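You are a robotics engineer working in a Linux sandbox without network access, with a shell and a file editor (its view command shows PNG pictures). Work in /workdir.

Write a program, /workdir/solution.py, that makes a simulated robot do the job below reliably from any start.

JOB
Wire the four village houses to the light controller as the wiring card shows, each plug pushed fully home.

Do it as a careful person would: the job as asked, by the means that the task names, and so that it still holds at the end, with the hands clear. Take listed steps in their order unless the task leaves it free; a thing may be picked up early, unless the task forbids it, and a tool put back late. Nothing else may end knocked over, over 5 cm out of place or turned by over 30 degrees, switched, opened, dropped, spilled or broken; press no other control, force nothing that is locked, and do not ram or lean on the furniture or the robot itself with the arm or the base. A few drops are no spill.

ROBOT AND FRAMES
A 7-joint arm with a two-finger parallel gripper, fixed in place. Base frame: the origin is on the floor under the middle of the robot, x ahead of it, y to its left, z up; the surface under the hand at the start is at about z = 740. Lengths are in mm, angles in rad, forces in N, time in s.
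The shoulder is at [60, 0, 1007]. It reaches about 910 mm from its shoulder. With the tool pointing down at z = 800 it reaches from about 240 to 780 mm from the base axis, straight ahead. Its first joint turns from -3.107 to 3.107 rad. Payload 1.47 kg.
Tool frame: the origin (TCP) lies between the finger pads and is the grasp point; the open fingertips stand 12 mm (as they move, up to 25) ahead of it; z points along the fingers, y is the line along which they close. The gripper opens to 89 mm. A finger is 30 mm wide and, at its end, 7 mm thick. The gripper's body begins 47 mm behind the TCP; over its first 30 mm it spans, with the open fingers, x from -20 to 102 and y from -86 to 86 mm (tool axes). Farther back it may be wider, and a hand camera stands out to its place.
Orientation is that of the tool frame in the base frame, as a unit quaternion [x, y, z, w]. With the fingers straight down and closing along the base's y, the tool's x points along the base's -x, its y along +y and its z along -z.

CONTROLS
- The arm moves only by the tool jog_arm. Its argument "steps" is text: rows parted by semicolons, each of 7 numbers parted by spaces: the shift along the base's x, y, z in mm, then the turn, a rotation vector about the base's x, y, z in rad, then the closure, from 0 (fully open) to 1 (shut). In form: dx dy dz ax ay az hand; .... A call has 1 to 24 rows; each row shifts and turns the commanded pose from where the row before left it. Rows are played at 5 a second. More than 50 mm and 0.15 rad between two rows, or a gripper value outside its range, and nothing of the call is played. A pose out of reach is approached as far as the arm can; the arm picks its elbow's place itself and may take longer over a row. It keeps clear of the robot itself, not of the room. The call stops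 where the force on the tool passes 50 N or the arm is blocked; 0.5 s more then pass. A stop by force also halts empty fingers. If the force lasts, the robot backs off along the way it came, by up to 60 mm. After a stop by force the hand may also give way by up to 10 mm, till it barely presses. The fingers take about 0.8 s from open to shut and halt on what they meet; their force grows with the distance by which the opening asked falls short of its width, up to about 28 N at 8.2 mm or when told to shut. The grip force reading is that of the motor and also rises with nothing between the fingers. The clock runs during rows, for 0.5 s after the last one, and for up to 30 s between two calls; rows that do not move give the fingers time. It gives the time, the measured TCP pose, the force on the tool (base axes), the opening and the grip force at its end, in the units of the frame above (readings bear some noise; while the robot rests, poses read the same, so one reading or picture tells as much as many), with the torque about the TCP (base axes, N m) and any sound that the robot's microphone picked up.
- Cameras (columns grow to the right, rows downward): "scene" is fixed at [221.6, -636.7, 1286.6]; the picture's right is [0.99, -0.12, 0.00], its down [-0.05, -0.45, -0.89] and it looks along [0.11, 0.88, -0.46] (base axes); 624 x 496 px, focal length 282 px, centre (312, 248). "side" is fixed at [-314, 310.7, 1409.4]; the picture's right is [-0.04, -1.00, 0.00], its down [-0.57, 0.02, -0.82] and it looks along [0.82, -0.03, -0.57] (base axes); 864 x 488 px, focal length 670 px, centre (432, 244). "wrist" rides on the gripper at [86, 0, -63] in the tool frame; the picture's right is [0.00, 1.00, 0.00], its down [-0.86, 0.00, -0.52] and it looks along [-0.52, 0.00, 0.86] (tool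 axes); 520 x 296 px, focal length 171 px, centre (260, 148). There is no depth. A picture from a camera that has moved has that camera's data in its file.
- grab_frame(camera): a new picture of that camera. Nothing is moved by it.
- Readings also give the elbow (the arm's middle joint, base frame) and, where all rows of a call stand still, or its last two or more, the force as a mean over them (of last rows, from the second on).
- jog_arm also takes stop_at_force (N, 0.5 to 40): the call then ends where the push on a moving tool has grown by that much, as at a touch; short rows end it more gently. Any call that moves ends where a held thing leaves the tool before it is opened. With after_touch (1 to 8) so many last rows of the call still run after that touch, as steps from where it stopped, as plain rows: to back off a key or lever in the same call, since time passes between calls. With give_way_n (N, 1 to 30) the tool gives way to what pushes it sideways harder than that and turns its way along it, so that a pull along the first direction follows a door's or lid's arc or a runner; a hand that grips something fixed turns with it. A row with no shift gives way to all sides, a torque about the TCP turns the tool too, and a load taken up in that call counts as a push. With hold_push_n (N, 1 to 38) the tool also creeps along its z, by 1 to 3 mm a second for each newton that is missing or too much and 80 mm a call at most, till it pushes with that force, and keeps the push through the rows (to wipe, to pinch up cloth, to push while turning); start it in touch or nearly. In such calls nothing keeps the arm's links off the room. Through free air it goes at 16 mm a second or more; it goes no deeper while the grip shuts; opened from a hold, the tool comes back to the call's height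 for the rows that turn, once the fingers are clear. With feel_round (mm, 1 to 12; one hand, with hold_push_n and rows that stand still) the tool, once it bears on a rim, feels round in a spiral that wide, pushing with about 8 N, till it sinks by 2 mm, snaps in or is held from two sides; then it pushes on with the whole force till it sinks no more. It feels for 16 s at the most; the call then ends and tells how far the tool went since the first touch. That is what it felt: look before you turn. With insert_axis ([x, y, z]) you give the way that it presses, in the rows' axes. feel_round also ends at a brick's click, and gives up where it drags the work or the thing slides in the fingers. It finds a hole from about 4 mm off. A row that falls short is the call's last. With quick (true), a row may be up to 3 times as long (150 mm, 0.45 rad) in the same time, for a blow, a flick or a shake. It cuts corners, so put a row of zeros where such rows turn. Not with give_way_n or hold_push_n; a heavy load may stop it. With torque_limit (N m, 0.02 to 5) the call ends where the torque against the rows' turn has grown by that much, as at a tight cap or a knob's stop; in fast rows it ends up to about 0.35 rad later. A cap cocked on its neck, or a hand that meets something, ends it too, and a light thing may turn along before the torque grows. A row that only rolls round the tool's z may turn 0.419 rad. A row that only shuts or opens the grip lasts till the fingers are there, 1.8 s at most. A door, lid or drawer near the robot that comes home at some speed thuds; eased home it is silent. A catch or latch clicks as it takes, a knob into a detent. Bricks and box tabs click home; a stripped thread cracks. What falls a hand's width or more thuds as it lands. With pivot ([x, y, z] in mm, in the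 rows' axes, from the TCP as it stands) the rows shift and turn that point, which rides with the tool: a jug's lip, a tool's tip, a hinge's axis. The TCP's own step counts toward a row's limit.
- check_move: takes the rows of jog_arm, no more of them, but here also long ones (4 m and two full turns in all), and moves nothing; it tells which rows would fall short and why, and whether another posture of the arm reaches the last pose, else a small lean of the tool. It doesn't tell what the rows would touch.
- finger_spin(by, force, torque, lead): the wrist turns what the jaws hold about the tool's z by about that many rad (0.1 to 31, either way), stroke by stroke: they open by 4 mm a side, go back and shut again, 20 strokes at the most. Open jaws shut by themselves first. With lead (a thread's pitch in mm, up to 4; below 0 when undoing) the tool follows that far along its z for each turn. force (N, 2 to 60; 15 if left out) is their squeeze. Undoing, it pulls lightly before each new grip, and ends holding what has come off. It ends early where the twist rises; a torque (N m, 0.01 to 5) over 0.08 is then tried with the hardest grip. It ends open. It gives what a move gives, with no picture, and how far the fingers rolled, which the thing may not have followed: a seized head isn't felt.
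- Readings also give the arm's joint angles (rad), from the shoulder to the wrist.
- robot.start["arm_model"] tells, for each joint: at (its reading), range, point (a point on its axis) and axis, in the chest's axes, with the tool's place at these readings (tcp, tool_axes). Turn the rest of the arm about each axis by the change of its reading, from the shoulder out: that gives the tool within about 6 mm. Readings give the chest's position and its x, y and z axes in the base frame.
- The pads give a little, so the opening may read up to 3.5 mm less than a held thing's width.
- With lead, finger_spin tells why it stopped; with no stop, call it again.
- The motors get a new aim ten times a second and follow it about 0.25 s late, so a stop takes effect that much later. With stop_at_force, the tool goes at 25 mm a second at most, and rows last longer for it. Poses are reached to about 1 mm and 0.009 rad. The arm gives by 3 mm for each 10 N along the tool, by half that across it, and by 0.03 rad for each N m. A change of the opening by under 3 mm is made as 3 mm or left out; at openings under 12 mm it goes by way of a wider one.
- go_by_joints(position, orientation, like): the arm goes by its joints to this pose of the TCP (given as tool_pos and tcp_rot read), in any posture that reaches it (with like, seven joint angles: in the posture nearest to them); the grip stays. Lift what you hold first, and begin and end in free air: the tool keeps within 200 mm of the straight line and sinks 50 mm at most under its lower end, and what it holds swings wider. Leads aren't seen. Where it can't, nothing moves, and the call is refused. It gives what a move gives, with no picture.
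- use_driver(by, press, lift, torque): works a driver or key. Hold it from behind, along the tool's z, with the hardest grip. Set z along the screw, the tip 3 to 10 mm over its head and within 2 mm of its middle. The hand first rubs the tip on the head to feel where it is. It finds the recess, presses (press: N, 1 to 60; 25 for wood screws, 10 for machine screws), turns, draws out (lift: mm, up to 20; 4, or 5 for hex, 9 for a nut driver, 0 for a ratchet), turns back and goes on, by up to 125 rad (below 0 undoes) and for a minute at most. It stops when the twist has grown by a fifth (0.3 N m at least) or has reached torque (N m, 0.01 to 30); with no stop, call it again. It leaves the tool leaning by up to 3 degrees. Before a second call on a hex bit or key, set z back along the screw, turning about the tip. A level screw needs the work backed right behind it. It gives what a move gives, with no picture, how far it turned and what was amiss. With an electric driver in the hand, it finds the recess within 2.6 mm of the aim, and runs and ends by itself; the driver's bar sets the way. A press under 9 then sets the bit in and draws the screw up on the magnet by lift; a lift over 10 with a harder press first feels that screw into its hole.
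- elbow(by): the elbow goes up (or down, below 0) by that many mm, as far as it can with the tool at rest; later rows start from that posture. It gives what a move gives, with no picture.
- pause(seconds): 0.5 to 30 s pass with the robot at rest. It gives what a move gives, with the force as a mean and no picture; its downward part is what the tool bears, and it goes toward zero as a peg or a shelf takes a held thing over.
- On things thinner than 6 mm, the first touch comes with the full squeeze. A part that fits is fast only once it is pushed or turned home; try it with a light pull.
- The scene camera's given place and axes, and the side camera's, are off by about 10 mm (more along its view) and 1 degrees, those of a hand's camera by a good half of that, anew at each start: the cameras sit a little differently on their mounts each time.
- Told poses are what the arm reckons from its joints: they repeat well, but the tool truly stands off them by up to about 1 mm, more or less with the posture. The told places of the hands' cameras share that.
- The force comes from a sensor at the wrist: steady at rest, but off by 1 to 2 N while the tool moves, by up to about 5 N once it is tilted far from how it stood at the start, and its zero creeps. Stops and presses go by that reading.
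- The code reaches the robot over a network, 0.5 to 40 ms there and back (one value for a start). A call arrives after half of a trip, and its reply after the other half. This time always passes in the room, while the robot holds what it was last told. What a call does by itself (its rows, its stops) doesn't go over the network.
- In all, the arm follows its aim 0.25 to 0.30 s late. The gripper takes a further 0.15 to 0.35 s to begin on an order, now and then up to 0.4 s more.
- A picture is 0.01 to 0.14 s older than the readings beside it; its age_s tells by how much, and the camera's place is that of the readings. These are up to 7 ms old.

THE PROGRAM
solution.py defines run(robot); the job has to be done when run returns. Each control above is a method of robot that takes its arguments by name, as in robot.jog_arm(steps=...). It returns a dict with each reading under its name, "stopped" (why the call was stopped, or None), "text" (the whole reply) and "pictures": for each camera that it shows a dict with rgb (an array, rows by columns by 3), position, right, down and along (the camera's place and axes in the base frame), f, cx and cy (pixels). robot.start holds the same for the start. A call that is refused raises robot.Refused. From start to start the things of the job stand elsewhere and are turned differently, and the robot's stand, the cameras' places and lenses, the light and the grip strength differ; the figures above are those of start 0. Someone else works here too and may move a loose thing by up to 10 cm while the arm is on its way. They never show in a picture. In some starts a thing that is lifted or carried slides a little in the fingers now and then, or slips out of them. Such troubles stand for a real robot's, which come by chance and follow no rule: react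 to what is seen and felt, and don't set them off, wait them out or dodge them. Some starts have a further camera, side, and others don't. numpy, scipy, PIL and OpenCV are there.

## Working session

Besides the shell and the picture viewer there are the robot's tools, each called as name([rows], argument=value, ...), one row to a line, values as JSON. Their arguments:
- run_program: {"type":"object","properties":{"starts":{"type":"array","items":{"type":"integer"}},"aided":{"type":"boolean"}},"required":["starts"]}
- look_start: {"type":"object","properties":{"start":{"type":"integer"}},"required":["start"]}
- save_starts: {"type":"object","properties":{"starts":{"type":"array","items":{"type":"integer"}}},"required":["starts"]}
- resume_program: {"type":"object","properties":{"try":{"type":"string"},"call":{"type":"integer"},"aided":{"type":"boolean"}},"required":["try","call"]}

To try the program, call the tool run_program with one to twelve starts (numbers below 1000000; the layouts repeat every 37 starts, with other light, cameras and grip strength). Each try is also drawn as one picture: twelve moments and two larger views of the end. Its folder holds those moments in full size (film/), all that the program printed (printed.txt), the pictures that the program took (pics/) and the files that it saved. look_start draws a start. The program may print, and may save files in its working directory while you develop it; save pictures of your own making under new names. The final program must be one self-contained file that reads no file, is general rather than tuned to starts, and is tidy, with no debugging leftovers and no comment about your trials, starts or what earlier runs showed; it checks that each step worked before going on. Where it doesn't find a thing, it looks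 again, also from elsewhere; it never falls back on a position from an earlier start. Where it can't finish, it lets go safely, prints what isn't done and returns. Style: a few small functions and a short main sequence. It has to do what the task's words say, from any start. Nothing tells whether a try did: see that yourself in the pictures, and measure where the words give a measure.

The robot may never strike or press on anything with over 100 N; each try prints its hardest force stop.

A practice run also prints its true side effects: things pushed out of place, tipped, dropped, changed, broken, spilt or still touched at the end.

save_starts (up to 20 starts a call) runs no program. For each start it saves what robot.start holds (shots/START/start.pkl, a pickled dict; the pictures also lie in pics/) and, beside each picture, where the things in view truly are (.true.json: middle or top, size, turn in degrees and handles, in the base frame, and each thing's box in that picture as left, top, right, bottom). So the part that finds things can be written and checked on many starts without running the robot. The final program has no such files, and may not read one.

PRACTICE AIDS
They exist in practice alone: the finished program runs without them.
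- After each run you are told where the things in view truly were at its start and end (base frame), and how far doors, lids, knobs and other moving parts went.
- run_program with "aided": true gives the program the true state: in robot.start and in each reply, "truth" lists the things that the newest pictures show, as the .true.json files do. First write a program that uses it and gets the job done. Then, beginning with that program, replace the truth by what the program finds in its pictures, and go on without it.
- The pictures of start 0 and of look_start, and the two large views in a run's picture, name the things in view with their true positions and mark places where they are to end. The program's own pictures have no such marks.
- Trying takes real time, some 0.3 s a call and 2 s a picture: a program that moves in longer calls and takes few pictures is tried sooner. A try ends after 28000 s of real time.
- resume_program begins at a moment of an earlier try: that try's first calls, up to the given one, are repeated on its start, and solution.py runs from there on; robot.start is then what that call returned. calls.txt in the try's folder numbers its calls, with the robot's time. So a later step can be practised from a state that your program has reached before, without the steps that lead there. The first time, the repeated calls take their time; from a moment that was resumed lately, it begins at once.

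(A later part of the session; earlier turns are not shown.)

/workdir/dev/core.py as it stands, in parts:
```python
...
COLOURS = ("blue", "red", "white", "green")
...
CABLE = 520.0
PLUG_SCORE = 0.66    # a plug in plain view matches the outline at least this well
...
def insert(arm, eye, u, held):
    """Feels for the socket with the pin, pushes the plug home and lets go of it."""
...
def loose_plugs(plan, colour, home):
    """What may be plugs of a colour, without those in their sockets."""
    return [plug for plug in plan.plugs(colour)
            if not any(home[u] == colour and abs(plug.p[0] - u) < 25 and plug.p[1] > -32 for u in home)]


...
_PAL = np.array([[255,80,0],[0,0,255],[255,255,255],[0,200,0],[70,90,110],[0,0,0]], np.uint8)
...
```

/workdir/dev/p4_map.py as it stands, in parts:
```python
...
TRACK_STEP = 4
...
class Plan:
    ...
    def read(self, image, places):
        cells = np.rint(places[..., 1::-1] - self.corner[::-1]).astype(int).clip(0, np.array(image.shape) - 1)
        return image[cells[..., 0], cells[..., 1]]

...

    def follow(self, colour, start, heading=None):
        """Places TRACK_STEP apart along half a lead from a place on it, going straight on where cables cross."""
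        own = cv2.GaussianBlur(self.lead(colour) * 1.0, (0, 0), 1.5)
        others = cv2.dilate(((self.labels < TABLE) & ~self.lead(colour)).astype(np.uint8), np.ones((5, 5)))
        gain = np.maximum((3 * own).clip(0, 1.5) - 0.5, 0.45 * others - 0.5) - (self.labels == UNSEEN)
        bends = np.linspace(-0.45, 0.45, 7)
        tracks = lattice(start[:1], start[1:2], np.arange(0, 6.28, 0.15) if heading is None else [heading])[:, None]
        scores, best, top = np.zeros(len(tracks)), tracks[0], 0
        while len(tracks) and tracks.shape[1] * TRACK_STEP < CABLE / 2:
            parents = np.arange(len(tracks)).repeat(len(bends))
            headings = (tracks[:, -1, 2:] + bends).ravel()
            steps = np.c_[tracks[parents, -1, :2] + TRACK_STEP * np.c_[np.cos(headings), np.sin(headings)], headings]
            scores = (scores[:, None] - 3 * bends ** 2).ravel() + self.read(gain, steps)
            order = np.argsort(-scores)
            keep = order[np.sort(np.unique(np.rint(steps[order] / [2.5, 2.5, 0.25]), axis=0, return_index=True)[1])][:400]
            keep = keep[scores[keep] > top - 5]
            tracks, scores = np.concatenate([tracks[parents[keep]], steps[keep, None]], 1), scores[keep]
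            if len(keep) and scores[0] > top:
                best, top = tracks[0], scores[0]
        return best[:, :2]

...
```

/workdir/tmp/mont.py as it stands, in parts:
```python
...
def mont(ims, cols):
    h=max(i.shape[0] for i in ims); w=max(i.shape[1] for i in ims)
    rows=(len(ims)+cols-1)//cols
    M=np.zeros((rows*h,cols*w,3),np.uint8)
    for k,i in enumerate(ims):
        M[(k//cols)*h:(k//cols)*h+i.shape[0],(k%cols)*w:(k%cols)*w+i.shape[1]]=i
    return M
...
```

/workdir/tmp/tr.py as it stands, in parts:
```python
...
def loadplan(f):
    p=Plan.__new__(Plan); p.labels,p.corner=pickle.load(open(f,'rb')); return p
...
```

```bash
cd /workdir && cat dev/p5_work.py dev/p8_log.py; cat tmp/pull.py; cat solution.py mk.sh
```

```text
# ---------------------------------------------------------------- room for the hand

def hand_hull():
    """Points on the slightly open hand, in the tool's axes."""
    def block(xs, ys, zs):
        return lattice(*(np.linspace(a, b, int(abs(b - a) / 12) + 2) for a, b in (xs, ys, zs)))

    gap = PLUG_OPENING / 2
    links = [block((-10, 10), (0, gap + 25.5 + 0.7 * (back - 27)), (-back, -back)) for back in range(18, 50, 2)]
    half = np.concatenate(links + [
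        block((-16, 16), (gap, gap + 7), (TIPS_Z, 14)), block((-16, 16), (gap, gap + 13), (14, -15)),
        block((-22, 22), (0, 52), (-47, -47)), block((-30, 30), (0, 52), (-90, -90)),
        block((-37, 37), (0, 45), (-150, -200)), block((-58, -30), (0, 25), (-85, -85)),
        block((22, 116), (0, 45), (-62, -62))])
    return np.unique(np.r_[half, half * [1, -1, 1]], axis=0)


HAND = hand_hull()


def hand_fits(p, heading, home):
    """Whether the hand can come down to p without touching the row or the plugs in its sockets."""
    points = p + HAND @ attitude(heading, LEAN).T
    boxes = ROW_BOXES + [((u - 7, -45, 0), (u + 7, 0, 48)) for u in home]
    return not any(((points > np.subtract(low, 2.5)) & (points < np.add(high, 2.5))).all(1).any() for low, high in boxes)


def grip_place(plug):
    return plug.p - GRIP_BACK * unit(plug.heading) + (GRIP_H - PLUG_H) * UP


def can_take(plan, plug, home, crowding):
    tips = (plug.p - (GRIP_BACK - 3) * unit(plug.heading))[:2]
    return (plan.crowding(np.array([[*tips, plug.heading]]), 36, 10)[0] < crowding
            and hand_fits(grip_place(plug), plug.heading, home))


# ---------------------------------------------------------------- gripping and letting go

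def hover(arm, p, heading, later=None):
    arm.opening = PLUG_OPENING
    if not arm.travel(np.r_[p[:2], LANE_H], heading, LEAN, later):
        raise Stuck("the hand did not get there")
    arm.grip(PLUG_OPENING)


def pinch(arm, p, heading, depth=0.0):
    """Brings the open fingers down astride something, feeling for what may lie under them, and shuts them."""
    arm.settle(p + 14 * UP, heading, LEAN)
    arm.line(arm.target - (14 + depth) * UP, step=2.5, stop_at_force=4)
    if arm.p[2] > p[2] + 2:
        raise Stuck("something lies under the fingers")
    arm.grip(0)
    LOG("gripped", arm.width, arm.p - p, arm.force, arm.reply["grasp_force"])


def release(arm):
    """Opens the fingers and lifts them straight up, so that cables slide off; one that holds is given slack."""
    arm.grip(PLUG_OPENING)
    for _ in range(4):
        if arm.line(np.r_[arm.target[:2], max(arm.target[2], 170)], stop_at_force=TUG):
            return
        LOG("HOOKED", arm.p, arm.force)
        arm.line(arm.target + 25 * unit(angle_of(arm.force)), stop_at_force=TUG)


def lay_down(arm):
    """Puts whatever is held on the table, clear of the row, and lets go."""
    if arm.opening == 0 and arm.width > 1.5 and arm.p[2] > GRIP_H + 10:
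        if arm.target[1] > LANE_N + 1:
            arm.line([arm.target[0], LANE_N, arm.target[2]], stop_at_force=TUG)
        arm.line(np.r_[arm.target[:2], GRIP_H + 4], step=4, stop_at_force=4)
    release(arm)


# ---------------------------------------------------------------- plugging in

def take(arm, eye, plug, u, home):
    """Looks at a plug again from near by and grips it. Returns its middle in the tool's axes."""
    hover(arm, grip_place(plug), plug.heading, later=(u * U - 30 * N, np.pi / 2))
    plan = Plan(eye, [eye.look()], int(plug.p[0]) - 80, int(plug.p[0]) + 80)
    near = [other for other in plan.plugs(plug.colour, slope=0.7) if other.score > 0.55
            and np.linalg.norm(other.p - plug.p) < 12 and abs(wrap(other.heading - plug.heading)) < 0.4]
    LOG("close", plan, near)
    if not near or not hand_fits(grip_place(near[0]), near[0].heading, home):
        raise Stuck("the plug is not where it was")
    pinch(arm, grip_place(near[0]), near[0].heading)
    if not 11.5 < arm.width < 14.5:
        raise Stuck("the fingers did not close on the plug alone")
    return (near[0].p - arm.p) @ arm.rot


def carry(arm, u):
    """Takes the held plug to the lane in front of a socket. If its lead snags, it goes back for slack."""
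    arm.move(np.r_[arm.target[:2], LANE_H], stop_at_force=TUG)
    if arm.target[1] > LANE_N:
        arm.move(lane(arm.target), stop_at_force=TUG)
    start, heading = arm.target, arm.heading
    LOG("turn by", arm.headings(u * U - 30 * N, np.pi / 2)[0] - arm.heading)
    if not arm.line([u, LANE_N, LANE_H], arm.headings(u * U - 30 * N, np.pi / 2)[0], stop_at_force=TUG):
        arm.line(start, arm.headings(start, heading)[0], stop_at_force=TUG)
        raise Stuck("the plug could not be carried to its socket")
    if arm.width < 11:
        raise Stuck("the plug has slipped out of the fingers")


def push(arm, held, firm=16):
    """Pushes the held plug ahead in steps, giving way to the sides, and then takes the load off it.
    Returns "home" once it has snapped in and goes no deeper, "blocked" or "stiff"."""
    rest, shift, snapped, depths, forces = arm.force, 8 * N, False, [], []
    outcome = None
    while outcome is None:
        arm.move(arm.target + shift, step=4)
        force = arm.force - rest
        depths.append((arm.p + arm.rot @ held)[1])
        forces.append(-force[1])
        shift = 3 * N + (0.3 * force * [1, 0, 1]).clip(-1.5, 1.5)
        gain, too_deep = depths[-1] - depths[np.argmax(np.array(forces) > 2.5)], depths[-1] > SEATED + 7
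        LOG("  push", depths[-1], force, "SNAP" * ("snap" in arm.reply["text"]))
        if snapped and (depths[-1] - depths[-2] < 0.6 and forces[-1] > 14 or forces[-1] > 26 or too_deep):
            outcome = "home"
        snapped = snapped or "snap" in arm.reply["text"]
        if not snapped and forces[-1] > firm and gain < 1.2:
            outcome = "blocked"
        elif not snapped and (forces[-1] > 36 or too_deep):
            outcome = "stiff"
    arm.move(arm.target - max(forces[-1], 0) / 2.2 * N, step=6)
    return outcome


def insert(arm, eye, u, held):
    """Feels for the socket with the pin, pushes the plug home and lets go of it."""
    front = np.array([u, -30, SOCKET_H]) - attitude(np.pi / 2, LEAN) @ held
    arm.move(front - 25 * N + 8 * UP, stop_at_force=TUG)
    LOG("inhand", eye.look(), arm.width, arm.reply["joint angles"])
    for aside, up in ((0, 0), (0, 3), (0, -3), (0, 6), (3, 1), (-3, 1)):
        arm.settle(front + aside * U + up * UP, np.pi / 2, LEAN)
        outcome = push(arm, held)
        LOG("outcome", outcome, aside, up)
        if outcome == "home":
            return release(arm)
        arm.line(np.r_[arm.target[0], front[1], arm.target[2]], step=6)
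        if outcome == "stiff":
            break
    raise Stuck("the plug did not go into its socket")


def press_home(arm, plug):
    """Feels for a plug in a socket and pushes it once more. Returns whether it is home."""
    try:
        hover(arm, grip_place(plug), plug.heading)
        pinch(arm, grip_place(plug), plug.heading)
        held = (plug.p - arm.p) @ arm.rot
        if arm.width > 11 and (push(arm, held, firm=26) == "home" or (arm.p + arm.rot @ held)[1] > SEATED - 5):
            release(arm)
            return True
    except Stuck as why:
        print(f"{plug.colour} lead: {why}")
    lay_down(arm)
    return False


def check_sockets(arm, eye, wiring, home):
    """Looks down on all sockets and brings home up to date; where the look leaves a doubt, the hand decides."""
    arm.opening, views = FULL_OPENING, []
    for u in sorted((-220, 0, 220), reverse=bool(arm.p[0] > 0)):
        arm.travel(np.array([u, -100, LANE_H + 15]), -np.pi / 2, -0.45)
        views.append(eye.look())
        arm.unwind()
    import pickle; pickle.dump((eye.fit, [tuple(v) for v in views], home), open('final.pkl', 'wb'))  # LOG
    plan = Plan(eye, views, -330, 330, SOCKET_H)
    seats = {(u, colour): plan.seat(colour, u) for colour, sockets in wiring.items() for u in sockets}
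    usual = np.median([SEATED] + [n for n in seats.values() if n is not None])
    LOG("seats", plan, [], sorted(seats.items()))
    for (u, colour), n in seats.items():
        if (u in home) != (n is not None) or u in home and n < usual - 2:
            LOG("PRESS", u, n)
            if press_home(arm, Plug(colour, np.array([u, SEATED if n is None else SEATED + n - usual, SOCKET_H]), np.pi / 2, 1)):
                home[u] = colour
            else:
                home.pop(u, None)


# ---------------------------------------------------------------- pulling a plug into the open

def loose_plugs(plan, colour, home):
    """What may be plugs of a colour, without those in their sockets."""
    return [plug for plug in plan.plugs(colour)
            if not any(home[u] == colour and abs(plug.p[0] - u) < 25 and plug.p[1] > -32 for u in home)]


def hidden_end(plan, colour, home, dice):
    """The track from the thick spot of a lead that looks most like its end, or None."""
    options = []
    for plug in loose_plugs(plan, colour, home):
        track = plan.follow(colour, plug.p)
        if len(track) > 10:
            beyond = len(plan.follow(colour, plug.p, angle_of(track[0] - track[5]))) * TRACK_STEP
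            options.append((plug.score - 0.01 * np.clip(beyond - 30, 0, 40) + dice.uniform(0, 0.2), track))
    return max(options, key=lambda option: option[0])[1] if options else None


def cable_hold(plan, track, first, home, dice):
    """Where on a track, early but from its place first on, the fingers can best take the cable alone.
    Returns the TCP's place, the heading and the place's number."""
    numbers = np.arange(first, len(track) - 3)
    ahead, behind = track[numbers + 3] - track[numbers], track[numbers] - track[numbers - 3]
    poses = np.c_[track[numbers], angle_of((ahead + behind).T)]
    costs = (TRACK_STEP * numbers + 3000 * plan.crowding(poses, 38, 6) + dice.uniform(0, 40, len(numbers))
             + 150 * abs(wrap(angle_of(ahead.T) - angle_of(behind.T))))
    for k in np.argsort(costs):
        for heading in poses[k, 2] + np.pi, poses[k, 2]:
            p = np.r_[poses[k, :2], GRIP_H] - 3 * unit(heading)
            if hand_fits(p, heading, home):
                return p, heading, numbers[k]
    raise Stuck("the cable is nowhere free")


def open_place(plan, track, number, tethers, dice):
    """Where to pull a place of a track so that the plug at its start, carried or trailing, ends in the open."""
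    end, hold = track[0], track[number]
    taken = ((plan.labels == UNSEEN) | (plan.labels < TABLE)).astype(np.uint8)
    cv2.polylines(taken, [np.rint(track[:number + 20] - plan.corner).astype(np.int32)], False, 0, 9)
    room = cv2.distanceTransform(1 - cv2.circle(taken, np.rint(end - plan.corner).astype(int).tolist(), 16, 0, -1), cv2.DIST_L2, 3)
    goals = lattice(np.arange(-340, 341, 20), np.arange(EDGE_N + 55, LANE_N + 1, 15), [0])[:, :2]
    carried, trailing = goals + end - hold, np.tile(end, (len(goals), 1))
    for share in np.linspace(0, 1, 30):
        hand = hold + share * (goals - hold)
        link = np.linalg.norm(trailing - hand, axis=1, keepdims=True)
        trailing = hand + (trailing - hand) * np.minimum(1, TRACK_STEP * number / link)
    worth = dice.uniform(0, 10, len(goals)) - 0.04 * np.linalg.norm(goals - hold, axis=1)
    worth -= 100 * (np.linalg.norm(trailing - end, axis=1) < 35)
    for ends in (carried, trailing):
        worth += plan.read(room, ends).clip(0, 45) - 0.5 * (abs(ends[:, 1] + 160) - 70).clip(0)
    for u in tethers:
        worth -= 3 * (np.linalg.norm(goals - [u, -40], axis=1) - (CABLE - 80 - TRACK_STEP * number)).clip(0)
    return goals[worth.argmax()]


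def take_cable(arm, p, heading):
    hover(arm, p, heading)
    pinch(arm, p, heading, depth=3)
    if arm.width < 1.5:
        raise Stuck("the fingers missed the cable")
    arm.move(np.r_[p[:2], 80], stop_at_force=TUG)


def pull_free(arm, plan, colour, plug, home, dice):
    """Takes a lead by its cable and draws a plug that is hemmed in, hidden or hanging over the edge into the open."""
    tethers, overhangs = [u for u in home if home[u] == colour], plan.overhangs(colour)
    track = plan.follow(colour, plug.p, plug.heading + np.pi) if plug else hidden_end(plan, colour, home, dice)
    if plug is None and overhangs and (len(overhangs) % 2 or track is None):
        p, heading, _ = cable_hold(plan, plan.follow(colour, dice.choice(overhangs)), 4, home, dice)
        u = tethers[0] if tethers else p[0]
        LOG("HAUL", colour, overhangs, p, heading)
        take_cable(arm, p, heading)
        arm.line([u, LANE_N, 240], stop_at_force=TUG)
        arm.line([u, -60, 285], stop_at_force=TUG)
        goal = [u - np.copysign(150, u), LANE_N]
    elif track is not None:
        p, heading, number = cable_hold(plan, track, 12, home, dice)
        goal = open_place(plan, track, number, tethers, dice)
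        LOG("PULL", colour, plug is not None, track[0], p, heading, number * TRACK_STEP, goal)
        take_cable(arm, p, heading)
    else:
        raise Stuck("it is not in view")
    arm.move(np.r_[goal, 80], stop_at_force=TUG)
    lay_down(arm)


# ---------------------------------------------------------------- the job

def choose(plan, wiring, home, setbacks):
    """The lead to work on next and its loose plugs in plain view, in the order to take them. A begun lead comes
    first, then one that might slide off the table, then the one nearest to the row, before others cover it."""
    options = []
    for colour, sockets in wiring.items():
        loose = sum(u not in home for u in sockets)
        if loose:
            plugs = [plug for plug in loose_plugs(plan, colour, home) if plug.score > PLUG_SCORE][:loose]
            ns = [plug.p[1] for plug in plugs] or [LANE_N]
            at_edge = min(ns) < EDGE_N + 50
            plugs.sort(key=lambda plug: plug.p[1], reverse=not at_edge)
            options.append(((-(setbacks[colour] // 5), loose == 1, at_edge, max(ns)), colour, plugs))
    return max(options, key=lambda option: option[0])[1:]


def socket_for(plug, plugs, sockets):
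    """The free socket for a plug: the one on its side of the lead, so that the lead does not cross itself."""
    for other in plugs:
        if other is not plug and len(sockets) == 2:
            return sockets[int(np.cross(unit(plug.heading), other.p - plug.p)[2] > 0)]
    return min(sockets, key=lambda u: abs(u - plug.p[0]))


def wire(arm, eye, wiring, home):
    """Works on one plug at a time, with a fresh look before each, until all are seen to be home."""
    setbacks, dice, failed, trouble = dict.fromkeys(COLOURS, 0), np.random.default_rng(0), None, False
    while len(home) < len(SOCKETS) and sum(setbacks.values()) < 36:
        plan = survey(arm, eye, again=trouble)
        colour, plugs = choose(plan, wiring, home, setbacks)
        LOG("plan", plan, [p for c in COLOURS for p in plan.plugs(c) if p.score > PLUG_SCORE], arm.reply["t"])
        ready = [plug for plug in plugs if can_take(plan, plug, home, 0.02 + 0.01 * setbacks[colour])
                 and (failed is None or np.linalg.norm(plug.p - failed.p) > 12)]
        failed, trouble = None, False
        try:
            if ready:
                u = socket_for(ready[0], plugs, [u for u in wiring[colour] if u not in home])
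                LOG("GO", colour, ready[0].p, u)
                held = take(arm, eye, ready[0], u, home)
                carry(arm, u)
                insert(arm, eye, u, held)
                home[u] = colour
            else:
                pull_free(arm, plan, colour, plugs[-1 - setbacks[colour] % len(plugs)] if plugs else None, home, dice)
        except Stuck as why:
            print(f"{colour} lead: {why}")
            LOG("STUCK", colour, why, arm.p, arm.force, arm.width, arm.reply["t"])
            failed, trouble = ready[0] if ready else None, True
            lay_down(arm)
        setbacks[colour] += trouble or not ready
        if trouble or len(home) == len(SOCKETS):
            check_sockets(arm, eye, wiring, home)


def run(robot):
    arm = Arm(robot)
    eye, home = Eye(arm), {}
    try:
        find_row(arm, eye)
        wire(arm, eye, read_card(arm, eye), home)
    except (Stuck, robot.Refused) as why:
        print(f"Giving up: {why}")
        LOG("GIVEUP", why)
        lay_down(arm)
    arm.line(np.r_[lane(arm.target)[:2], 250])
    LOG("plan", survey(arm, eye), [])
    LOG("home", home)
    missing = [name for name, u in SOCKET_NAMES.items() if u not in home]
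    print("Not done: no plug is home in " + ", ".join(missing) if missing else "All eight plugs are home.")


# ---- development only
np.set_printoptions(precision=1, suppress=True, linewidth=200)
_PAL = np.array([[255,80,0],[0,0,255],[255,255,255],[0,200,0],[70,90,110],[0,0,0]], np.uint8)
_count = [0]
def LOG(tag, *things):
    out = []
    for k, t in enumerate(things):
        if isinstance(t, Plan):
            im = np.ascontiguousarray(_PAL[t.labels])
            for p in things[k + 1]:
                c = placed(np.array([[-12.5,-8,0],[13.5,-8,0],[25,0,0],[13.5,8,0],[-12.5,8,0]]), np.array([[*p.p[:2], p.heading]]))[0,:,:2] - t.corner
                cv2.polylines(im, [np.rint(c).astype(np.int32)], True, (0,255,255), 1)
            _count[0] += 1; name = '%03d_%s' % (_count[0], tag)
            cv2.imwrite(name + '.png', im[::-1]); out.append(name)
            import pickle; t.labels = t.labels.astype(np.uint8); pickle.dump((t.labels, t.corner), open(name + '.pkl', 'wb'))
        elif isinstance(t, View):
            _count[0] += 1; name = '%03d_%s' % (_count[0], tag)
            cv2.imwrite(name + '.png', t.rgb[:, :, ::-1]); out.append(name)
        elif isinstance(t, list) and t and isinstance(t[0], Plug):
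            out.append(' '.join('%s(%.0f,%.0f,%.0f|%.2f)' % (p.colour[0], *p.p[:2], np.degrees(wrap(p.heading)), p.score) for p in t))
        elif isinstance(t, float):
            out.append('%.2f' % t)
        else:
            out.append(t)
    with open('log.txt', 'a') as f: print(tag, *out, file=f)
import sys,glob; sys.path.insert(0,'/workdir/dev'); sys.path.insert(0,'/workdir/tmp')
from tr import *
dice=np.random.default_rng(0); ims=[]
for a,c,home in [('016_start90:22','green',{-69:'red',163:'red',-23:'white',-278:'white',69:'green'}),('016_start100:20','white',{-69:'red',163:'red',-23:'white',23:'blue',278:'blue'}),
   ('016_start74:20','red',{-23:'white',-278:'white',69:'green',-163:'green',23:'blue',278:'blue'}),('015_start39:25','green',{-69:'red',163:'red',-23:'white',-278:'white',69:'green',23:'blue',278:'blue'}),
   ('016_start97:31','red',{163:'red',-23:'white',-278:'white',69:'green',-163:'green',23:'blue',278:'blue'}),('016_start74:2','red',{})]:
    r,k=a.split(':')
    f=[f for f in sorted(glob.glob(f'/workdir/runs/{r}/*_plan.pkl')) if int(f.split('/')[-1][:3])>=int(k)][0]
    plan=loadplan(f); im=np.ascontiguousarray(core._PAL[plan.labels])
    sure=[p for p in loose_plugs(plan,c,home) if p.score>PLUG_SCORE]
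    for rep in range(2):
        track=plan.follow(c,sure[0].p,sure[0].heading+np.pi) if sure else hidden_end(plan,c,home,dice)
        P=lambda x:np.rint(x[:2]-plan.corner).astype(int).tolist()
        cv2.polylines(im,[np.rint(track-plan.corner).astype(np.int32)],False,(0,255,255),1); cv2.circle(im,P(track[0]),5,(0,0,0),-1)
        try: p,h,n=cable_hold(plan,track,12,home,dice)
        except Stuck: print(a,'stuck',len(sure),len(track)); continue
        g=open_place(plan,track,n,[u for u in home if home[u]==c],dice)
        cv2.arrowedLine(im,P(p),P(g),(255,0,255),2)
    ims.append(cv2.copyMakeBorder(im[::-1,140:960],0,3,0,3,cv2.BORDER_CONSTANT))
cv2.imwrite('/workdir/tmp/a.png',mont(ims,2))
import sys; sys.path.insert(0,'/workdir/dev')
from rec import Rec
import core
def run(robot):
    r=Rec(robot)
    try: core.run(r)
    finally: r.save()
cd /workdir && cat dev/p1_head.py dev/p2_arm.py dev/p3_eye.py dev/p4_map.py dev/p5_work.py dev/p8_log.py > dev/core.py && python3 -c "
import sys; sys.path.insert(0,'dev'); import core"
```

```bash
cd /workdir && cat tmp/tr.py; cat dev/rec.py; cat tmp/plans.py; cat tmp/rowerr.py; time python3 tmp/pull.py; ls runs
```

```text
import sys,pickle,numpy as np,cv2,time
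sys.path.insert(0,'/workdir/dev'); sys.path.insert(0,'/workdir/tmp')
import core
from core import *
from mont import mont
def loadplan(f):
    p=Plan.__new__(Plan); p.labels,p.corner=pickle.load(open(f,'rb')); return p
if __name__=='__main__':
  ims=[]
  for a in sys.argv[1:]:
    r,k=a.split(':'); plan=loadplan(f'runs/{r}/{int(k):03d}_plan.pkl')
    im=np.ascontiguousarray(core._PAL[plan.labels]); t0=time.time(); s=''
    for c in COLOURS:
        for p in plan.plugs(c):
            s+=' %s(%.0f,%.0f|%.2f)'%(c[0],*p.p[:2],p.score)
            if p.p[1]>-12 or p.score<.3: continue
            t=plan.follow(c,p.p)
            cv2.polylines(im,[np.rint(t-plan.corner).astype(np.int32)],False,(0,255,255) if p.score>.68 else (255,0,255),1)
            cv2.circle(im,np.rint(t[-1]-plan.corner).astype(int).tolist(),4,(0,0,0),-1)
        for o in plan.overhangs(c): cv2.circle(im,np.rint(o-plan.corner).astype(int).tolist(),8,(0,255,255),2)
    print(a,s,'%.1fs'%(time.time()-t0))
    ims.append(cv2.copyMakeBorder(im[::-1,140:960],0,3,0,3,cv2.BORDER_CONSTANT))
  cv2.imwrite('tmp/a.png',mont(ims,2))
"""Development wrapper: records calls and the truth, and hides the truth from the program."""
import pickle, time, traceback
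class Rec:
    def __init__(s,robot):
        s._r=robot; s.Refused=robot.Refused; s.log=[]; s.truths=[]; s.truth=robot.start.get('truth')
        s.start={k:v for k,v in robot.start.items() if k!='truth'}; s.t0=time.time()
    def __getattr__(s,name):
        f=getattr(s._r,name)
        def call(**kw):
            t0=time.time()
            try: r=f(**kw)
            except s.Refused as e:
                s.log.append((name,kw,str(e))); raise
            r['real']=time.time()-t0
            if 'truth' in r:
                s.truth=r['truth']
                if name=='grab_frame': s.truths.append(r['truth'])
            s.log.append((name,kw,{k:v for k,v in r.items() if k!='pictures'}))
            return {k:v for k,v in r.items() if k!='truth'}
        return call
    def save(s):
        pickle.dump(s.log,open('calls.pkl','wb')); print('real s',round(time.time()-s.t0),'calls',len(s.log))
import sys,glob,cv2,numpy as np; sys.path.insert(0,'/workdir/tmp')
from mont import mont
fs=sorted(glob.glob(f'runs/{sys.argv[1]}/*_{sys.argv[2]}.png')); fs=[f for f in fs if f.split('/')[-1][0].isdigit()]
sc=float(sys.argv[3]) if len(sys.argv)>3 else 0.6; cols=int(sys.argv[4]) if len(sys.argv)>4 else 2
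if len(sys.argv)>5: fs=fs[int(sys.argv[5]):int(sys.argv[6])]
ims=[]
for f in fs:
    im=cv2.resize(cv2.imread(f),None,fx=sc,fy=sc,interpolation=cv2.INTER_AREA if sc<1 else cv2.INTER_CUBIC); cv2.putText(im,f.split('/')[-1][:3],(3,14),0,.5,(255,0,255),1); ims.append(cv2.copyMakeBorder(im,0,3,0,3,cv2.BORDER_CONSTANT))
cv2.imwrite('tmp/a.png',mont(ims,cols))
import sys,pickle,glob,re,numpy as np
sys.path.insert(0,'dev')
from core import *
for d in sorted(glob.glob('runs/'+sys.argv[1]+'*')):
    try: fit,views,home=pickle.load(open(d+'/final.pkl','rb'))
    except Exception as e: print(d,'no final'); continue
    L=pickle.load(open(d+'/calls.pkl','rb')); o,ax=row_frame(fit[6:]); got={}
    for n,kw,r in L:
        if isinstance(r,dict):
            for t in r.get('truth',[]):
                if t['name'].endswith('plug'):
                    p=(np.array(t['centre'])-o)@ax; u=min(SOCKETS,key=lambda u:abs(u-p[0]))
                    if abs(p[0]-u)<8 and p[2]>36 and p[1]>-20: got[u]=p-[u,0,0]
    a=np.array([got[u] for u in sorted(got)])
    print(d[9:],len(a),'du',a[:,0].mean().round(1),'n',a[:,1],'fit',fit[:3],np.degrees(fit[3:6]))
016_start74:20 stuck 0 65
003_start0
004_start0
005_start0
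006_start0
007_start0
008_start0
009_start0
009_start12
009_start3
010_start0
011_start39
011_start42
011_start48
012_start45
012_start52
012_start57
012_start60
012_start62
012_start63
012_start67
012_start72
013_start57
014_start57
015_start39
015_start57
016_start100
016_start74
016_start77
016_start79
016_start81
016_start82
016_start86
016_start89
016_start90
016_start95
016_start97
016_start99
real	0m10.598s
user	0m9.446s
sys	0m1.569s
```

View /workdir/tmp/a.png

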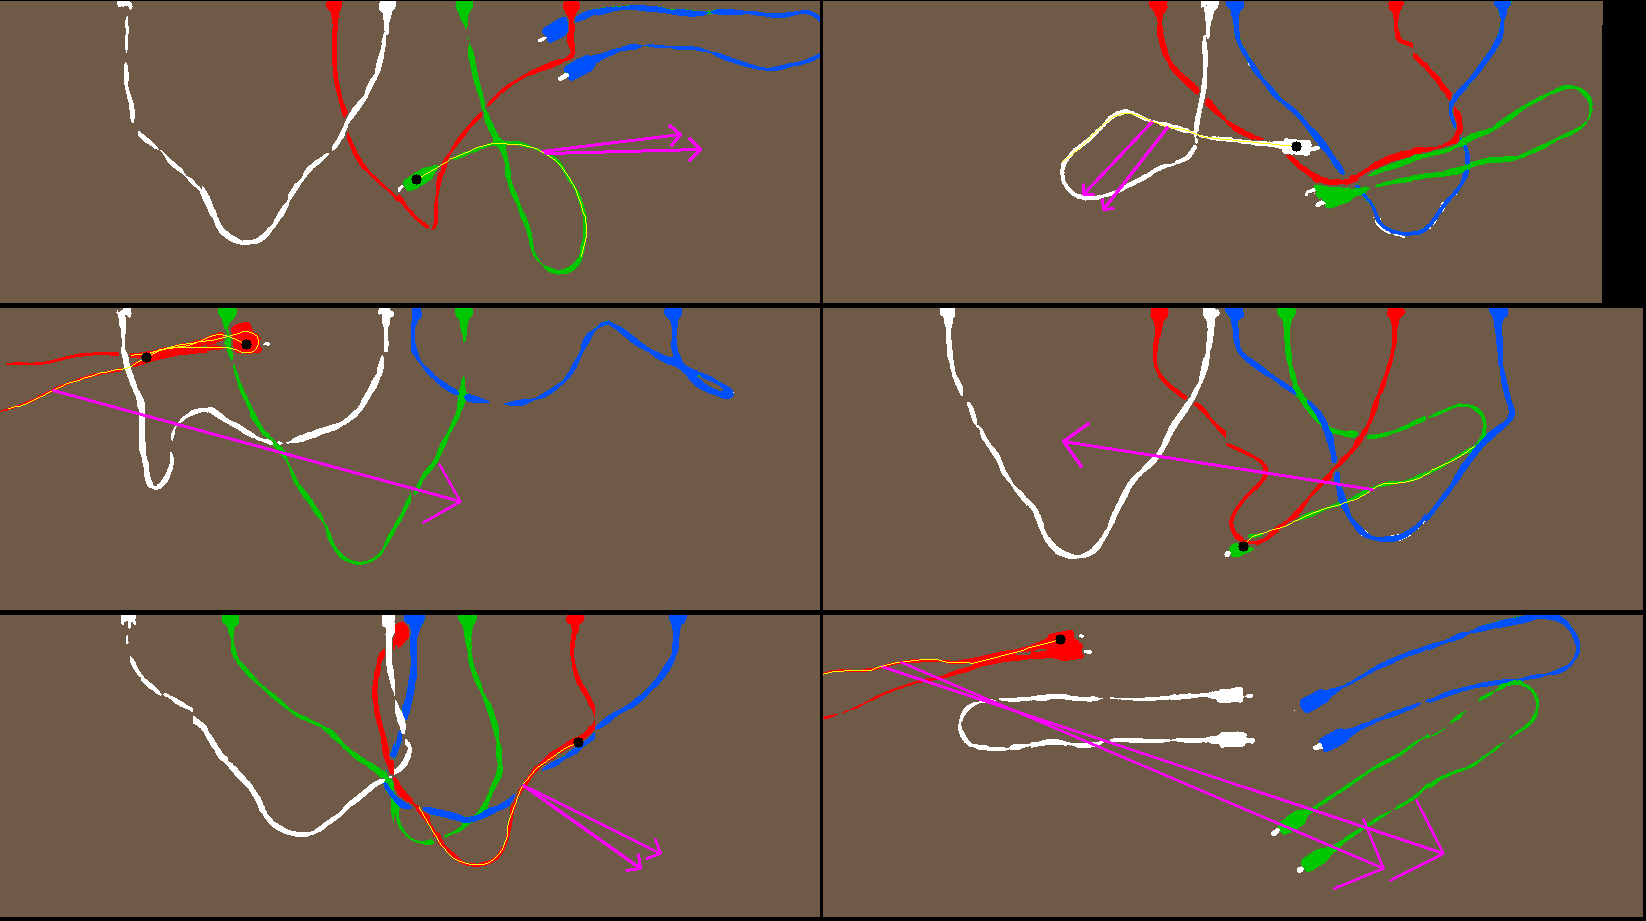

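```bash
cd /workdir && grep -n "def " dev_v016/p5_work.py; sed -n '/def open_place/,/^def choose/p' dev_v016/p5_work.py | head -120; for r in 74 97 100; do echo == $r; grep -v "push\|inhand\|turn by\|gripped\|close\|outcome" runs/016_start$r/log.txt | cut -c1-220; done
```

```text
5:def hand_hull():
7:    def block(xs, ys, zs):
23:def hand_fits(p, heading, home):
30:def grip_place(plug):
34:def can_take(plan, plug, home):
42:def lower(arm, p, heading, depth=0.0):
50:def take(arm, eye, plug, u, home):
71:def carry(arm, u):
81:def push(arm, held):
104:def insert(arm, eye, u, held):
123:def let_go(arm):
135:def loose_end(plan, colour, dice):
149:def cable_hold(plan, colour, distance, home, skip):
163:def open_place(plan, distance, hold, end, tether):
181:def pull_free(arm, plan, colour, plug, home, dice):
204:def choose(plan, wiring, home, setbacks):
217:def socket_for(plug, plugs, sockets):
225:def wire(arm, eye, wiring, home):
250:def run(robot):
def open_place(plan, distance, hold, end, tether):
    """Where to pull a cable from its hold so that its end, carried or trailing, comes to lie in the open."""
    length, link = plan.read(distance, hold), np.linalg.norm(hold[:2] - end[:2])
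    taken = (plan.labels == UNSEEN) | (plan.labels < TABLE) & (distance > length + 100)
    room = cv2.distanceTransform((~taken).astype(np.uint8), cv2.DIST_L2, 3)
    goals = lattice(np.arange(-380, 381, 20), np.arange(EDGE_N + 40, LANE_N + 1, 15), [0])[:, :2]
    carried, trailing = goals + end[:2] - hold[:2], np.tile(end[:2], (len(goals), 1))
    for share in np.linspace(0, 1, 30):
        hand = hold[:2] + share * (goals - hold[:2])
        trailing = hand + (trailing - hand) * link / np.linalg.norm(trailing - hand, axis=1, keepdims=True)
    worth = -0.04 * np.linalg.norm(goals - hold[:2], axis=1) - 100 * (np.linalg.norm(trailing - end[:2], axis=1) < 35)
    for ends in (carried, trailing):
        worth += plan.read(room, ends).clip(0, 45) - 0.5 * (abs(ends[:, 1] + 165) - 75).clip(0)
    for u in tether:
        worth -= 3 * (np.linalg.norm(goals - [u, -40], axis=1) - (CABLE - 50 - length)).clip(0)
    return goals[worth.argmax()]


def pull_free(arm, plan, colour, plug, home, dice):
    """Takes a lead by its cable and draws a plug that the fingers cannot get at into the open."""
    end = plug.p if plug else loose_end(plan, colour, dice)
    distance = plan.along(colour, end - 20 * unit(plug.heading) if plug else end)
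    hold = cable_hold(plan, colour, distance, home, dice.uniform(20, 50))
    goal = open_place(plan, distance, hold, end, [u for u in home if home[u] == colour])
    p = np.r_[hold[:2], GRIP_H] - 3 * unit(hold[2])
    LOG("PULL", colour, end, hold, plan.read(distance, hold), goal)
    arm.opening = PLUG_OPENING
    if not arm.travel(np.r_[p[:2], LANE_H], hold[2], LEAN):
        raise Stuck("the cable is out of reach")
    lower(arm, p, hold[2], depth=3)
    arm.grip(0)
    LOG("cable", arm.width, arm.p, arm.force)
    if arm.width < 1.5:
        raise Stuck("the fingers missed the cable")
    arm.move(np.r_[p[:2], 80], stop_at_force=TUG)
    arm.move(np.r_[goal, 80], stop_at_force=TUG)
    let_go(arm)


# ---------------------------------------------------------------- the job

def choose(plan, wiring, home, setbacks):
== 74
card 001_card [('red', 'white', 2), ('white', 'green', 4), ('yellow', 'red', 1), ('blue', 'blue', 3)]
plan 002_plan b(111,-126,-155|0.92) b(91,-87,-153|0.90) r(-163,-26,15|0.77) r(-155,-39,6|0.77) w(9,-126,1|0.90) w(6,-82,0|0.84) g(92,-246,-148|0.92) g(68,-209,-147|0.87) 37.50
GO white [  5.9 -81.9   6.4] -278.00
plan 005_plan b(93,-87,-154|0.92) b(112,-126,-154|0.91) r(-160,-25,14|0.78) r(-153,-39,6|0.80) w(-34,-139,5|0.92) g(69,-209,-147|0.88) g(93,-246,-147|0.85) 102.20
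GO white [ -33.5 -139.2    6.4] -23.00
plan 008_plan b(111,-126,-154|0.93) b(92,-87,-154|0.89) r(-161,-26,14|0.80) r(-153,-38,7|0.77) g(69,-209,-147|0.91) g(93,-246,-146|0.87) 153.70
GO blue [ 91.9 -87.    6.4] 278.00
plan 011_plan b(112,-126,-156|0.92) b(274,-5,-79|0.55) r(-164,-27,14|0.77) r(-156,-39,6|0.78) g(69,-210,-146|0.86) g(92,-247,-147|0.86) 210.80
GO blue [ 111.8 -126.5    6.4] 23.00
plan 014_plan b(300,-74,-39|0.70) b(280,-58,135|0.64) r(-166,-27,14|0.78) r(-156,-39,7|0.80) g(93,-246,-147|0.91) g(69,-209,-147|0.89) 258.60
GO green [  69.1 -208.7    6.4] 69.00
plan 017_plan b(291,-69,140|0.62) b(13,-5,86|0.57) r(-163,-26,15|0.77) r(-155,-39,6|0.76) g(91,-248,-162|0.93) 309.90
GO green [  91.  -247.8    6.4] -163.00
plan 020_plan b(279,-58,137|0.61) b(302,-75,-37|0.60) r(-254,-51,-168|0.64) r(-208,-41,9|0.63) 373.40
PULL red [-254.   -50.7    6.4] [-317.   -48.     0.2] 78.00 [-380. -135.]
cable 2.90 [-320.2  -48.7   27.2] [0.  0.  0.5]
plan 021_plan b(310,-78,-37|0.81) r(-209,-73,12|0.75) r(-232,-64,27|0.73) 409.70
PULL red [-208.7  -72.9    6.4] [-339.  -120.     0.6] 106.00 [-380. -270.]
cable 3.60 [-341.  -122.    26.9] [-0.1 -0.1  0.1]
plan 022_plan b(318,-83,-29|0.65) b(285,-59,138|0.62) r(-310,-175,69|0.82) r(-243,-132,40|0.57) 443.90
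PULL red [-310.4 -175.4    6.4] [-346.  -195.     0.4] 22.00 [-380. -210.]
cable 3.20 [-348.9 -196.2   26.9] [-0.1 -0.1 -0.1]
plan 023_plan b(320,-83,-27|0.74) b(285,-59,138|0.63) r(-270,-150,29|0.86) r(-247,-188,22|0.72) g(66,-5,91|0.56) 475.10
GO red [-270.5 -149.9    6.4] -69.00
STUCK red something lies under the fingers [-280.5 -154.4   30.8] [-1.1  0.1  1.6] 21.60 487.40
plan 025_plan b(317,-81,-30|0.79) b(298,-69,146|0.69) r(-245,-187,22|0.84) r(-272,-149,26|0.85) 496.80
GO red [-272.2 -149.     6.4] -69.00
STUCK red something lies under the fingers [-281.6 -152.8   30. ] [-0.   0.1  2. ] 22.00 508.40
plan 027_plan b(319,-82,-31|0.81) b(299,-70,142|0.58) r(-246,-188,22|0.89) r(-272,-148,27|0.83) 517.80
GO red [-272.3 -147.5    6.4] -69.00
STUCK red a move was stopped: stopped in row 2: the force on the tool changed by as much as was asked; the commanded pose now lies on the row's line, as far along as the tool got [-281.3 -149.8  102. ] [-0.7  4.1 -2.5] 1
plan 029_plan b(309,-77,-35|0.81) b(285,-58,138|0.57) r(-245,-187,28|0.83) r(-272,-144,28|0.77) 548.80
GO red [-244.5 -186.6    6.4] 163.00
plan 032_plan b(277,-53,128|0.64) r(-244,-99,104|0.72) g(63,-5,90|0.57) 611.00
PULL red [-244.   -98.8    6.4] [-206.  -154.     2.9] 46.00 [-160. -225.]
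cable 2.90 [-203.1 -154.6   26.9] [-0.   0.3  0.1]
plan 033_plan b(277,-53,128|0.57) b(274,-5,91|0.56) r(-220,-188,131|0.89) g(63,-5,91|0.57) g(-173,-4,93|0.56) 640.80
GO red [-219.5 -188.1    6.4] -69.00
plan 036_plan []
home {-278.0: 'white', -23.0: 'white', 278.0: 'blue', 23.0: 'blue', 69.0: 'green', -163.0: 'green', 163.0: 'red', -69.0: 'red'}
== 97
card 001_card [('red', 'white', 2), ('white', 'green', 4), ('yellow', 'red', 1), ('blue', 'blue', 3)]
plan 002_plan b(87,-150,158|0.92) b(105,-114,153|0.91) r(-20,-53,-23|0.90) r(1,-14,-20|0.76) w(-9,-194,-8|0.85) w(-4,-150,-9|0.80) g(86,-235,-175|0.91) g(99,-283,-174|0.91) 39.60
GO blue [ 105.2 -113.9    6.4] 278.00
plan 005_plan b(101,-154,161|0.93) r(-19,-54,-24|0.91) r(1,-13,-17|0.79) w(-9,-194,-9|0.93) w(-3,-150,-9|0.88) g(86,-234,-176|0.90) g(98,-283,-175|0.88) 95.70
GO blue [ 101.  -153.9    6.4] 23.00
plan 008_plan r(-19,-53,-24|0.92) r(-4,-13,-20|0.62) w(-10,-193,-8|0.92) w(-3,-150,-8|0.87) g(31,-281,-150|0.91) g(35,-240,-159|0.90) 147.00
GO white [  -3.1 -149.6    6.4] -278.00
plan 011_plan r(-18,-52,-24|0.91) r(1,-13,-20|0.60) w(-111,-172,2|0.91) g(31,-280,-150|0.91) g(35,-239,-160|0.91) 205.10
GO white [-111.3 -171.7    6.4] -23.00
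plan 014_plan g(30,-281,-149|0.90) g(35,-239,-159|0.90) 257.80
GO green [  35.  -238.9    6.4] 69.00
plan 017_plan r(-20,-53,-22|0.72) g(17,-282,-159|0.92) 311.90
GO green [  17.4 -282.4    6.4] -163.00
plan 020_plan r(-32,-48,-21|0.59) g(67,-5,92|0.58) 371.70
PULL red [-31.8 -48.5   6.4] [-119.   -48.     0.4] 62.00 [  80. -195.]
cable 2.90 [-121.8  -49.5   27.1] [ 0.4  0.1 -0.1]
plan 021_plan r(-29,-114,-178|0.90) 412.90
PULL red [ -28.6 -113.5    6.4] [  27.  -110.     3.3] 30.00 [ 220. -225.]
cable 2.50 [  29.3 -109.5   26.8] [ 0.6 -0.1 -0.5]
plan 022_plan r(154,-216,172|0.91) r(200,-219,-25|0.55) g(67,-6,92|0.56) 455.70
PULL red [ 199.8 -218.9    6.4] [ 213.  -219.     3.1] 26.00 [ 260. -225.]
cable 3.60 [ 216.5 -218.4   27. ] [ 0.7  0.  -0.3]
plan 023_plan b(15,-8,84|0.56) r(198,-214,-142|0.81) r(222,-198,24|0.56) 487.40
GO red [ 197.8 -213.5    6.4] 163.00
STUCK red the plug did not go into its socket [157.3 -41.7  69.8] [ 0.8  0.  -0.4] 14.10 537.20
plan 026_plan r(156,-131,97|0.84) 556.60
PULL red [ 156.5 -130.7    6.4] [ 164.  -181.     1.8] 26.00 [ 200. -240.]
cable 2.90 [ 165.2 -184.5   27. ] [ 0.7  0.  -0.1]
plan 027_plan b(71,-206,-162|0.58) r(186,-188,97|0.71) 590.80
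GO red [ 186.4 -188.     6.4] 163.00
plan 030_plan [] 641.50
PULL red [  1.  -24.    6.4] [-23.  -71.    1.4] 54.00 [-120. -210.]
STUCK red something lies under the fingers [-22.7 -73.2  30.2] [-0.3  1.1  1.8] 21.70 653.60
plan 031_plan [] 670.70
PULL red [  1.  -25.    6.4] [  58.  -246.     2.6] 264.00 [ 240. -180.]
cable 2.90 [  60.6 -247.3   26.6] [ 0.5 -0.1 -0.3]
plan 032_plan r(-10,-111,-172|0.58) g(67,-5,93|0.58) 704.60
PULL red [  -9.7 -111.2    6.4] [  57.  -117.     2.7] 42.00 [-160. -195.]
cable 2.50 [  59.4 -118.4   26.8] [ 0.4  0.  -0.3]
plan 033_plan b(15,-7,89|0.58) r(-215,-159,130|0.85) 745.40
GO red [-215.2 -159.3    6.4] -69.00
plan 036_plan []
home {278.0: 'blue', 23.0: 'blue', -278.0: 'white', -23.0: 'white', 69.0: 'green', -163.0: 'green', 163.0: 'red', -69.0: 'red'}
== 100
card 001_card [('red', 'white', 2), ('white', 'green', 4), ('yellow', 'red', 1), ('blue', 'blue', 3)]
plan 002_plan b(71,-139,157|0.93) b(88,-98,156|0.93) r(-25,-82,15|0.90) r(-37,-52,28|0.90) w(12,-232,-4|0.92) w(13,-187,-0|0.90) g(202,-248,-143|0.93) g(183,-208,-147|0.89) 40.00
GO red [-36.7 -51.6   6.4] -69.00
plan 005_plan b(89,-97,156|0.93) b(72,-138,157|0.88) r(-22,-79,30|0.89) w(13,-231,-2|0.88) w(15,-187,-0|0.82) g(201,-249,-143|0.93) g(184,-207,-149|0.90) 97.80
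GO red [-22.2 -79.    6.4] 163.00
plan 008_plan b(87,-98,156|0.94) b(70,-138,158|0.82) w(12,-232,-3|0.83) w(12,-188,-0|0.68) g(202,-249,-144|0.90) g(183,-207,-148|0.90) 155.70
GO blue [ 87.1 -98.    6.4] 278.00
plan 011_plan b(79,-124,146|0.91) b(276,-4,87|0.56) w(14,-233,-0|0.89) w(61,-140,-0|0.88) g(184,-211,-156|0.91) g(202,-249,-147|0.90) 210.20
PULL blue [  79.4 -124.5    6.4] [ 267.  -237.     2.6] 180.00 [ 220. -195.]
cable 2.80 [ 270.  -239.4   26.9] [ 0.2 -0.2  0.1]
plan 012_plan b(21,-95,154|0.93) b(276,-5,87|0.57) w(61,-140,0|0.93) w(14,-233,-2|0.90) g(139,-185,-142|0.75) g(253,-146,19|0.60) 243.10
GO blue [ 20.9 -95.4   6.4] 23.00
plan 015_plan b(277,-4,87|0.58) w(13,-232,-1|0.91) w(61,-138,1|0.89) g(114,-198,-162|0.79) g(104,-192,179|0.71) 292.50
GO white [  13.1 -231.7    6.4] -23.00
plan 018_plan w(62,-138,1|0.76) g(114,-198,-163|0.79) g(105,-192,176|0.70) 348.60
PULL white [  62.1 -138.     6.4] [-167.  -198.     3.3] 480.00 [ -20. -135.]
cable 3.20 [-163.6 -196.7   27. ] [ 0.8 -0.1 -0.6]
plan 019_plan w(73,-151,-13|0.83) g(114,-199,-163|0.82) g(103,-194,177|0.66) 389.00
PULL white [  72.8 -151.1    6.4] [ -33.  -159.     0.4] 86.00 [ -80. -165.]
cable 3.20 [ -35.4 -160.2   27.1] [ 0.7 -0.6 -0.4]
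plan 020_plan w(73,-147,-6|0.86) g(114,-199,-162|0.78) g(105,-193,179|0.66) 424.50
PULL white [  73.2 -147.3    6.4] [ -41.  -159.     0.6] 96.00 [-100. -225.]
cable 3.20 [ -43.9 -160.8   27. ] [0.6 0.5 0.3]
STUCK white a move was stopped: stopped in row 1: the force on the tool changed by as much as was asked; the commanded pose now lies on the row's line, as far along as the tool got [ -54.6 -170.4   83.2] [ 1.2  2.8 -0.9]
plan 021_plan r(-64,-4,-100|0.55) w(74,-146,-4|0.85) g(114,-198,-163|0.82) g(102,-192,179|0.65) 456.60
PULL white [  74.1 -146.4    6.4] [ -50.  -139.     6.1] 98.00 [-120. -225.]
cable 2.80 [ -53.2 -138.6   27. ] [ 0.5 -0.1  0.7]
plan 022_plan w(0,-168,8|0.77) g(113,-198,-162|0.76) g(106,-192,178|0.73) 488.90
PULL green [ 113.3 -198.3    6.4] [ 260.  -132.     3.5] 124.00 [ 220. -165.]
cable 3.20 [ 263.3 -130.8   26.7] [ 0.4 -0.2 -0.2]
plan 023_plan w(-0,-169,9|0.85) g(56,-198,-170|0.88) g(98,-203,172|0.70) 522.30
GO green [  56.3 -197.6    6.4] 69.00
STUCK green the plug has moved or is not free [  67.8 -195.9  105.2] [ 0.6 -0.1 -0.4] 22.40 527.80
plan 025_plan w(1,-170,8|0.85) g(56,-199,-169|0.88) g(97,-204,174|0.72) 538.40
GO green [  55.8 -198.6    6.4] 69.00
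STUCK green the plug has moved or is not free [  66.6 -196.8  105. ] [ 0.3 -0.1 -0.5] 21.60 543.80
plan 027_plan w(-1,-169,10|0.81) g(56,-197,-170|0.88) g(98,-203,173|0.70) 552.40
PULL green [  97.5 -202.9    6.4] [ 171. -211.    0.] 48.00 [ 200. -240.]
cable 3.20 [ 167.7 -211.    26.6] [ 0.4 -0.3 -0.3]
plan 028_plan w(-0,-169,6|0.84) g(58,-198,-168|0.91) g(129,-242,176|0.90) 585.60
PULL white [  -0.2 -168.8    6.4] [ -49.  -205.     1.2] 42.00 [ -80. -225.]
cable 3.20 [ -50.7 -208.1   26.9] [ 0.4 -0.1 -0.1]
STUCK white a move was stopped: stopped in row 1: the force on the tool changed by as much as was asked; the commanded pose now lies on the row's line, as far along as the tool got [ -67.7 -214.5   81.6] [ 1.8  4.7 -0.9]
plan 029_plan w(2,-167,-1|0.86) g(57,-197,-168|0.93) g(128,-240,176|0.91) 617.40
GO white [   1.9 -167.     6.4] -278.00
plan 032_plan b(279,-6,86|0.55) g(59,-197,-169|0.92) g(129,-241,176|0.92) 674.20
GO green [  58.7 -197.2    6.4] 69.00
plan 035_plan g(120,-264,172|0.89) 736.10
GO green [ 120.4 -264.2    6.4] -163.00
plan 038_plan []
home {-69.0: 'red', 163.0: 'red', 278.0: 'blue', 23.0: 'blue', -23.0: 'white', -278.0: 'white', 69.0: 'green', -163.0: 'green'}
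```

```bash
cd /workdir && python3 - <<'E'
import re
s=open('dev/p4_map.py').read()
s=s.replace('''    def follow(self, colour, start, heading=None):
        """Places TRACK_STEP apart along half a lead from a place on it, going straight on where cables cross."""''','''    def follow(self, colour, start, heading=None, length=CABLE / 2):
        """Places TRACK_STEP apart along a lead from a place on it, going straight on where cables cross."""''')
s=s.replace("tracks.shape[1] * TRACK_STEP < CABLE / 2","tracks.shape[1] * TRACK_STEP < length")
open('dev/p4_map.py','w').write(s)
E
sh mk.sh; cat > tmp/full.py <<'E'
import sys,glob,re; sys.path.insert(0,'/workdir/dev'); sys.path.insert(0,'/workdir/tmp')
from tr import *
ims=[]; n=0; bad=0
for d in sorted(glob.glob('runs/01[56]*')):
    home={}; go=None
    for line in open(d+'/log.txt'):
        if line.startswith('GO'): go=(line.split()[1],float(line.split()[-1]))
        if line.startswith('outcome home'): home[go[1]]=go[0]
        if line.startswith('plan'):
            for c in COLOURS:
                us=[u for u in home if home[u]==c]
                if len(us)!=1: continue
                plan=loadplan(d+'/'+line.split()[1]+'.pkl')
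                sure=[p for p in loose_plugs(plan,c,home) if p.score>PLUG_SCORE]
                t=plan.follow(c,np.array([us[0],-8.]),-np.pi/2,CABLE+40)
                n+=1
                if not sure or np.linalg.norm(t[-1]-sure[0].p[:2])>25:
                    bad+=1; print(d,line.split()[1],c,len(sure),len(t)*4)
                    im=np.ascontiguousarray(core._PAL[plan.labels])
                    cv2.polylines(im,[np.rint(t-plan.corner).astype(np.int32)],False,(0,255,255),1); cv2.circle(im,np.rint(t[-1]-plan.corner).astype(int).tolist(),5,(0,0,0),-1)
                    ims.append(cv2.resize(cv2.copyMakeBorder(im[::-1,140:960],0,3,0,3,cv2.BORDER_CONSTANT),None,fx=.65,fy=.65,interpolation=cv2.INTER_AREA))
print(n,bad)
cv2.imwrite('tmp/a.png',mont(ims[:24],3))
E
time python3 tmp/full.py
```

```text
Traceback (most recent call last):
  File "/workdir/tmp/full.py", line 6, in <module>
    for line in open(d+'/log.txt'):
                ~~~~^^^^^^^^^^^^^^
FileNotFoundError: [Errno 2] No such file or directory: 'runs/015_start39/log.txt'

real	0m0.439s
user	0m0.593s
sys	0m0.035s
```

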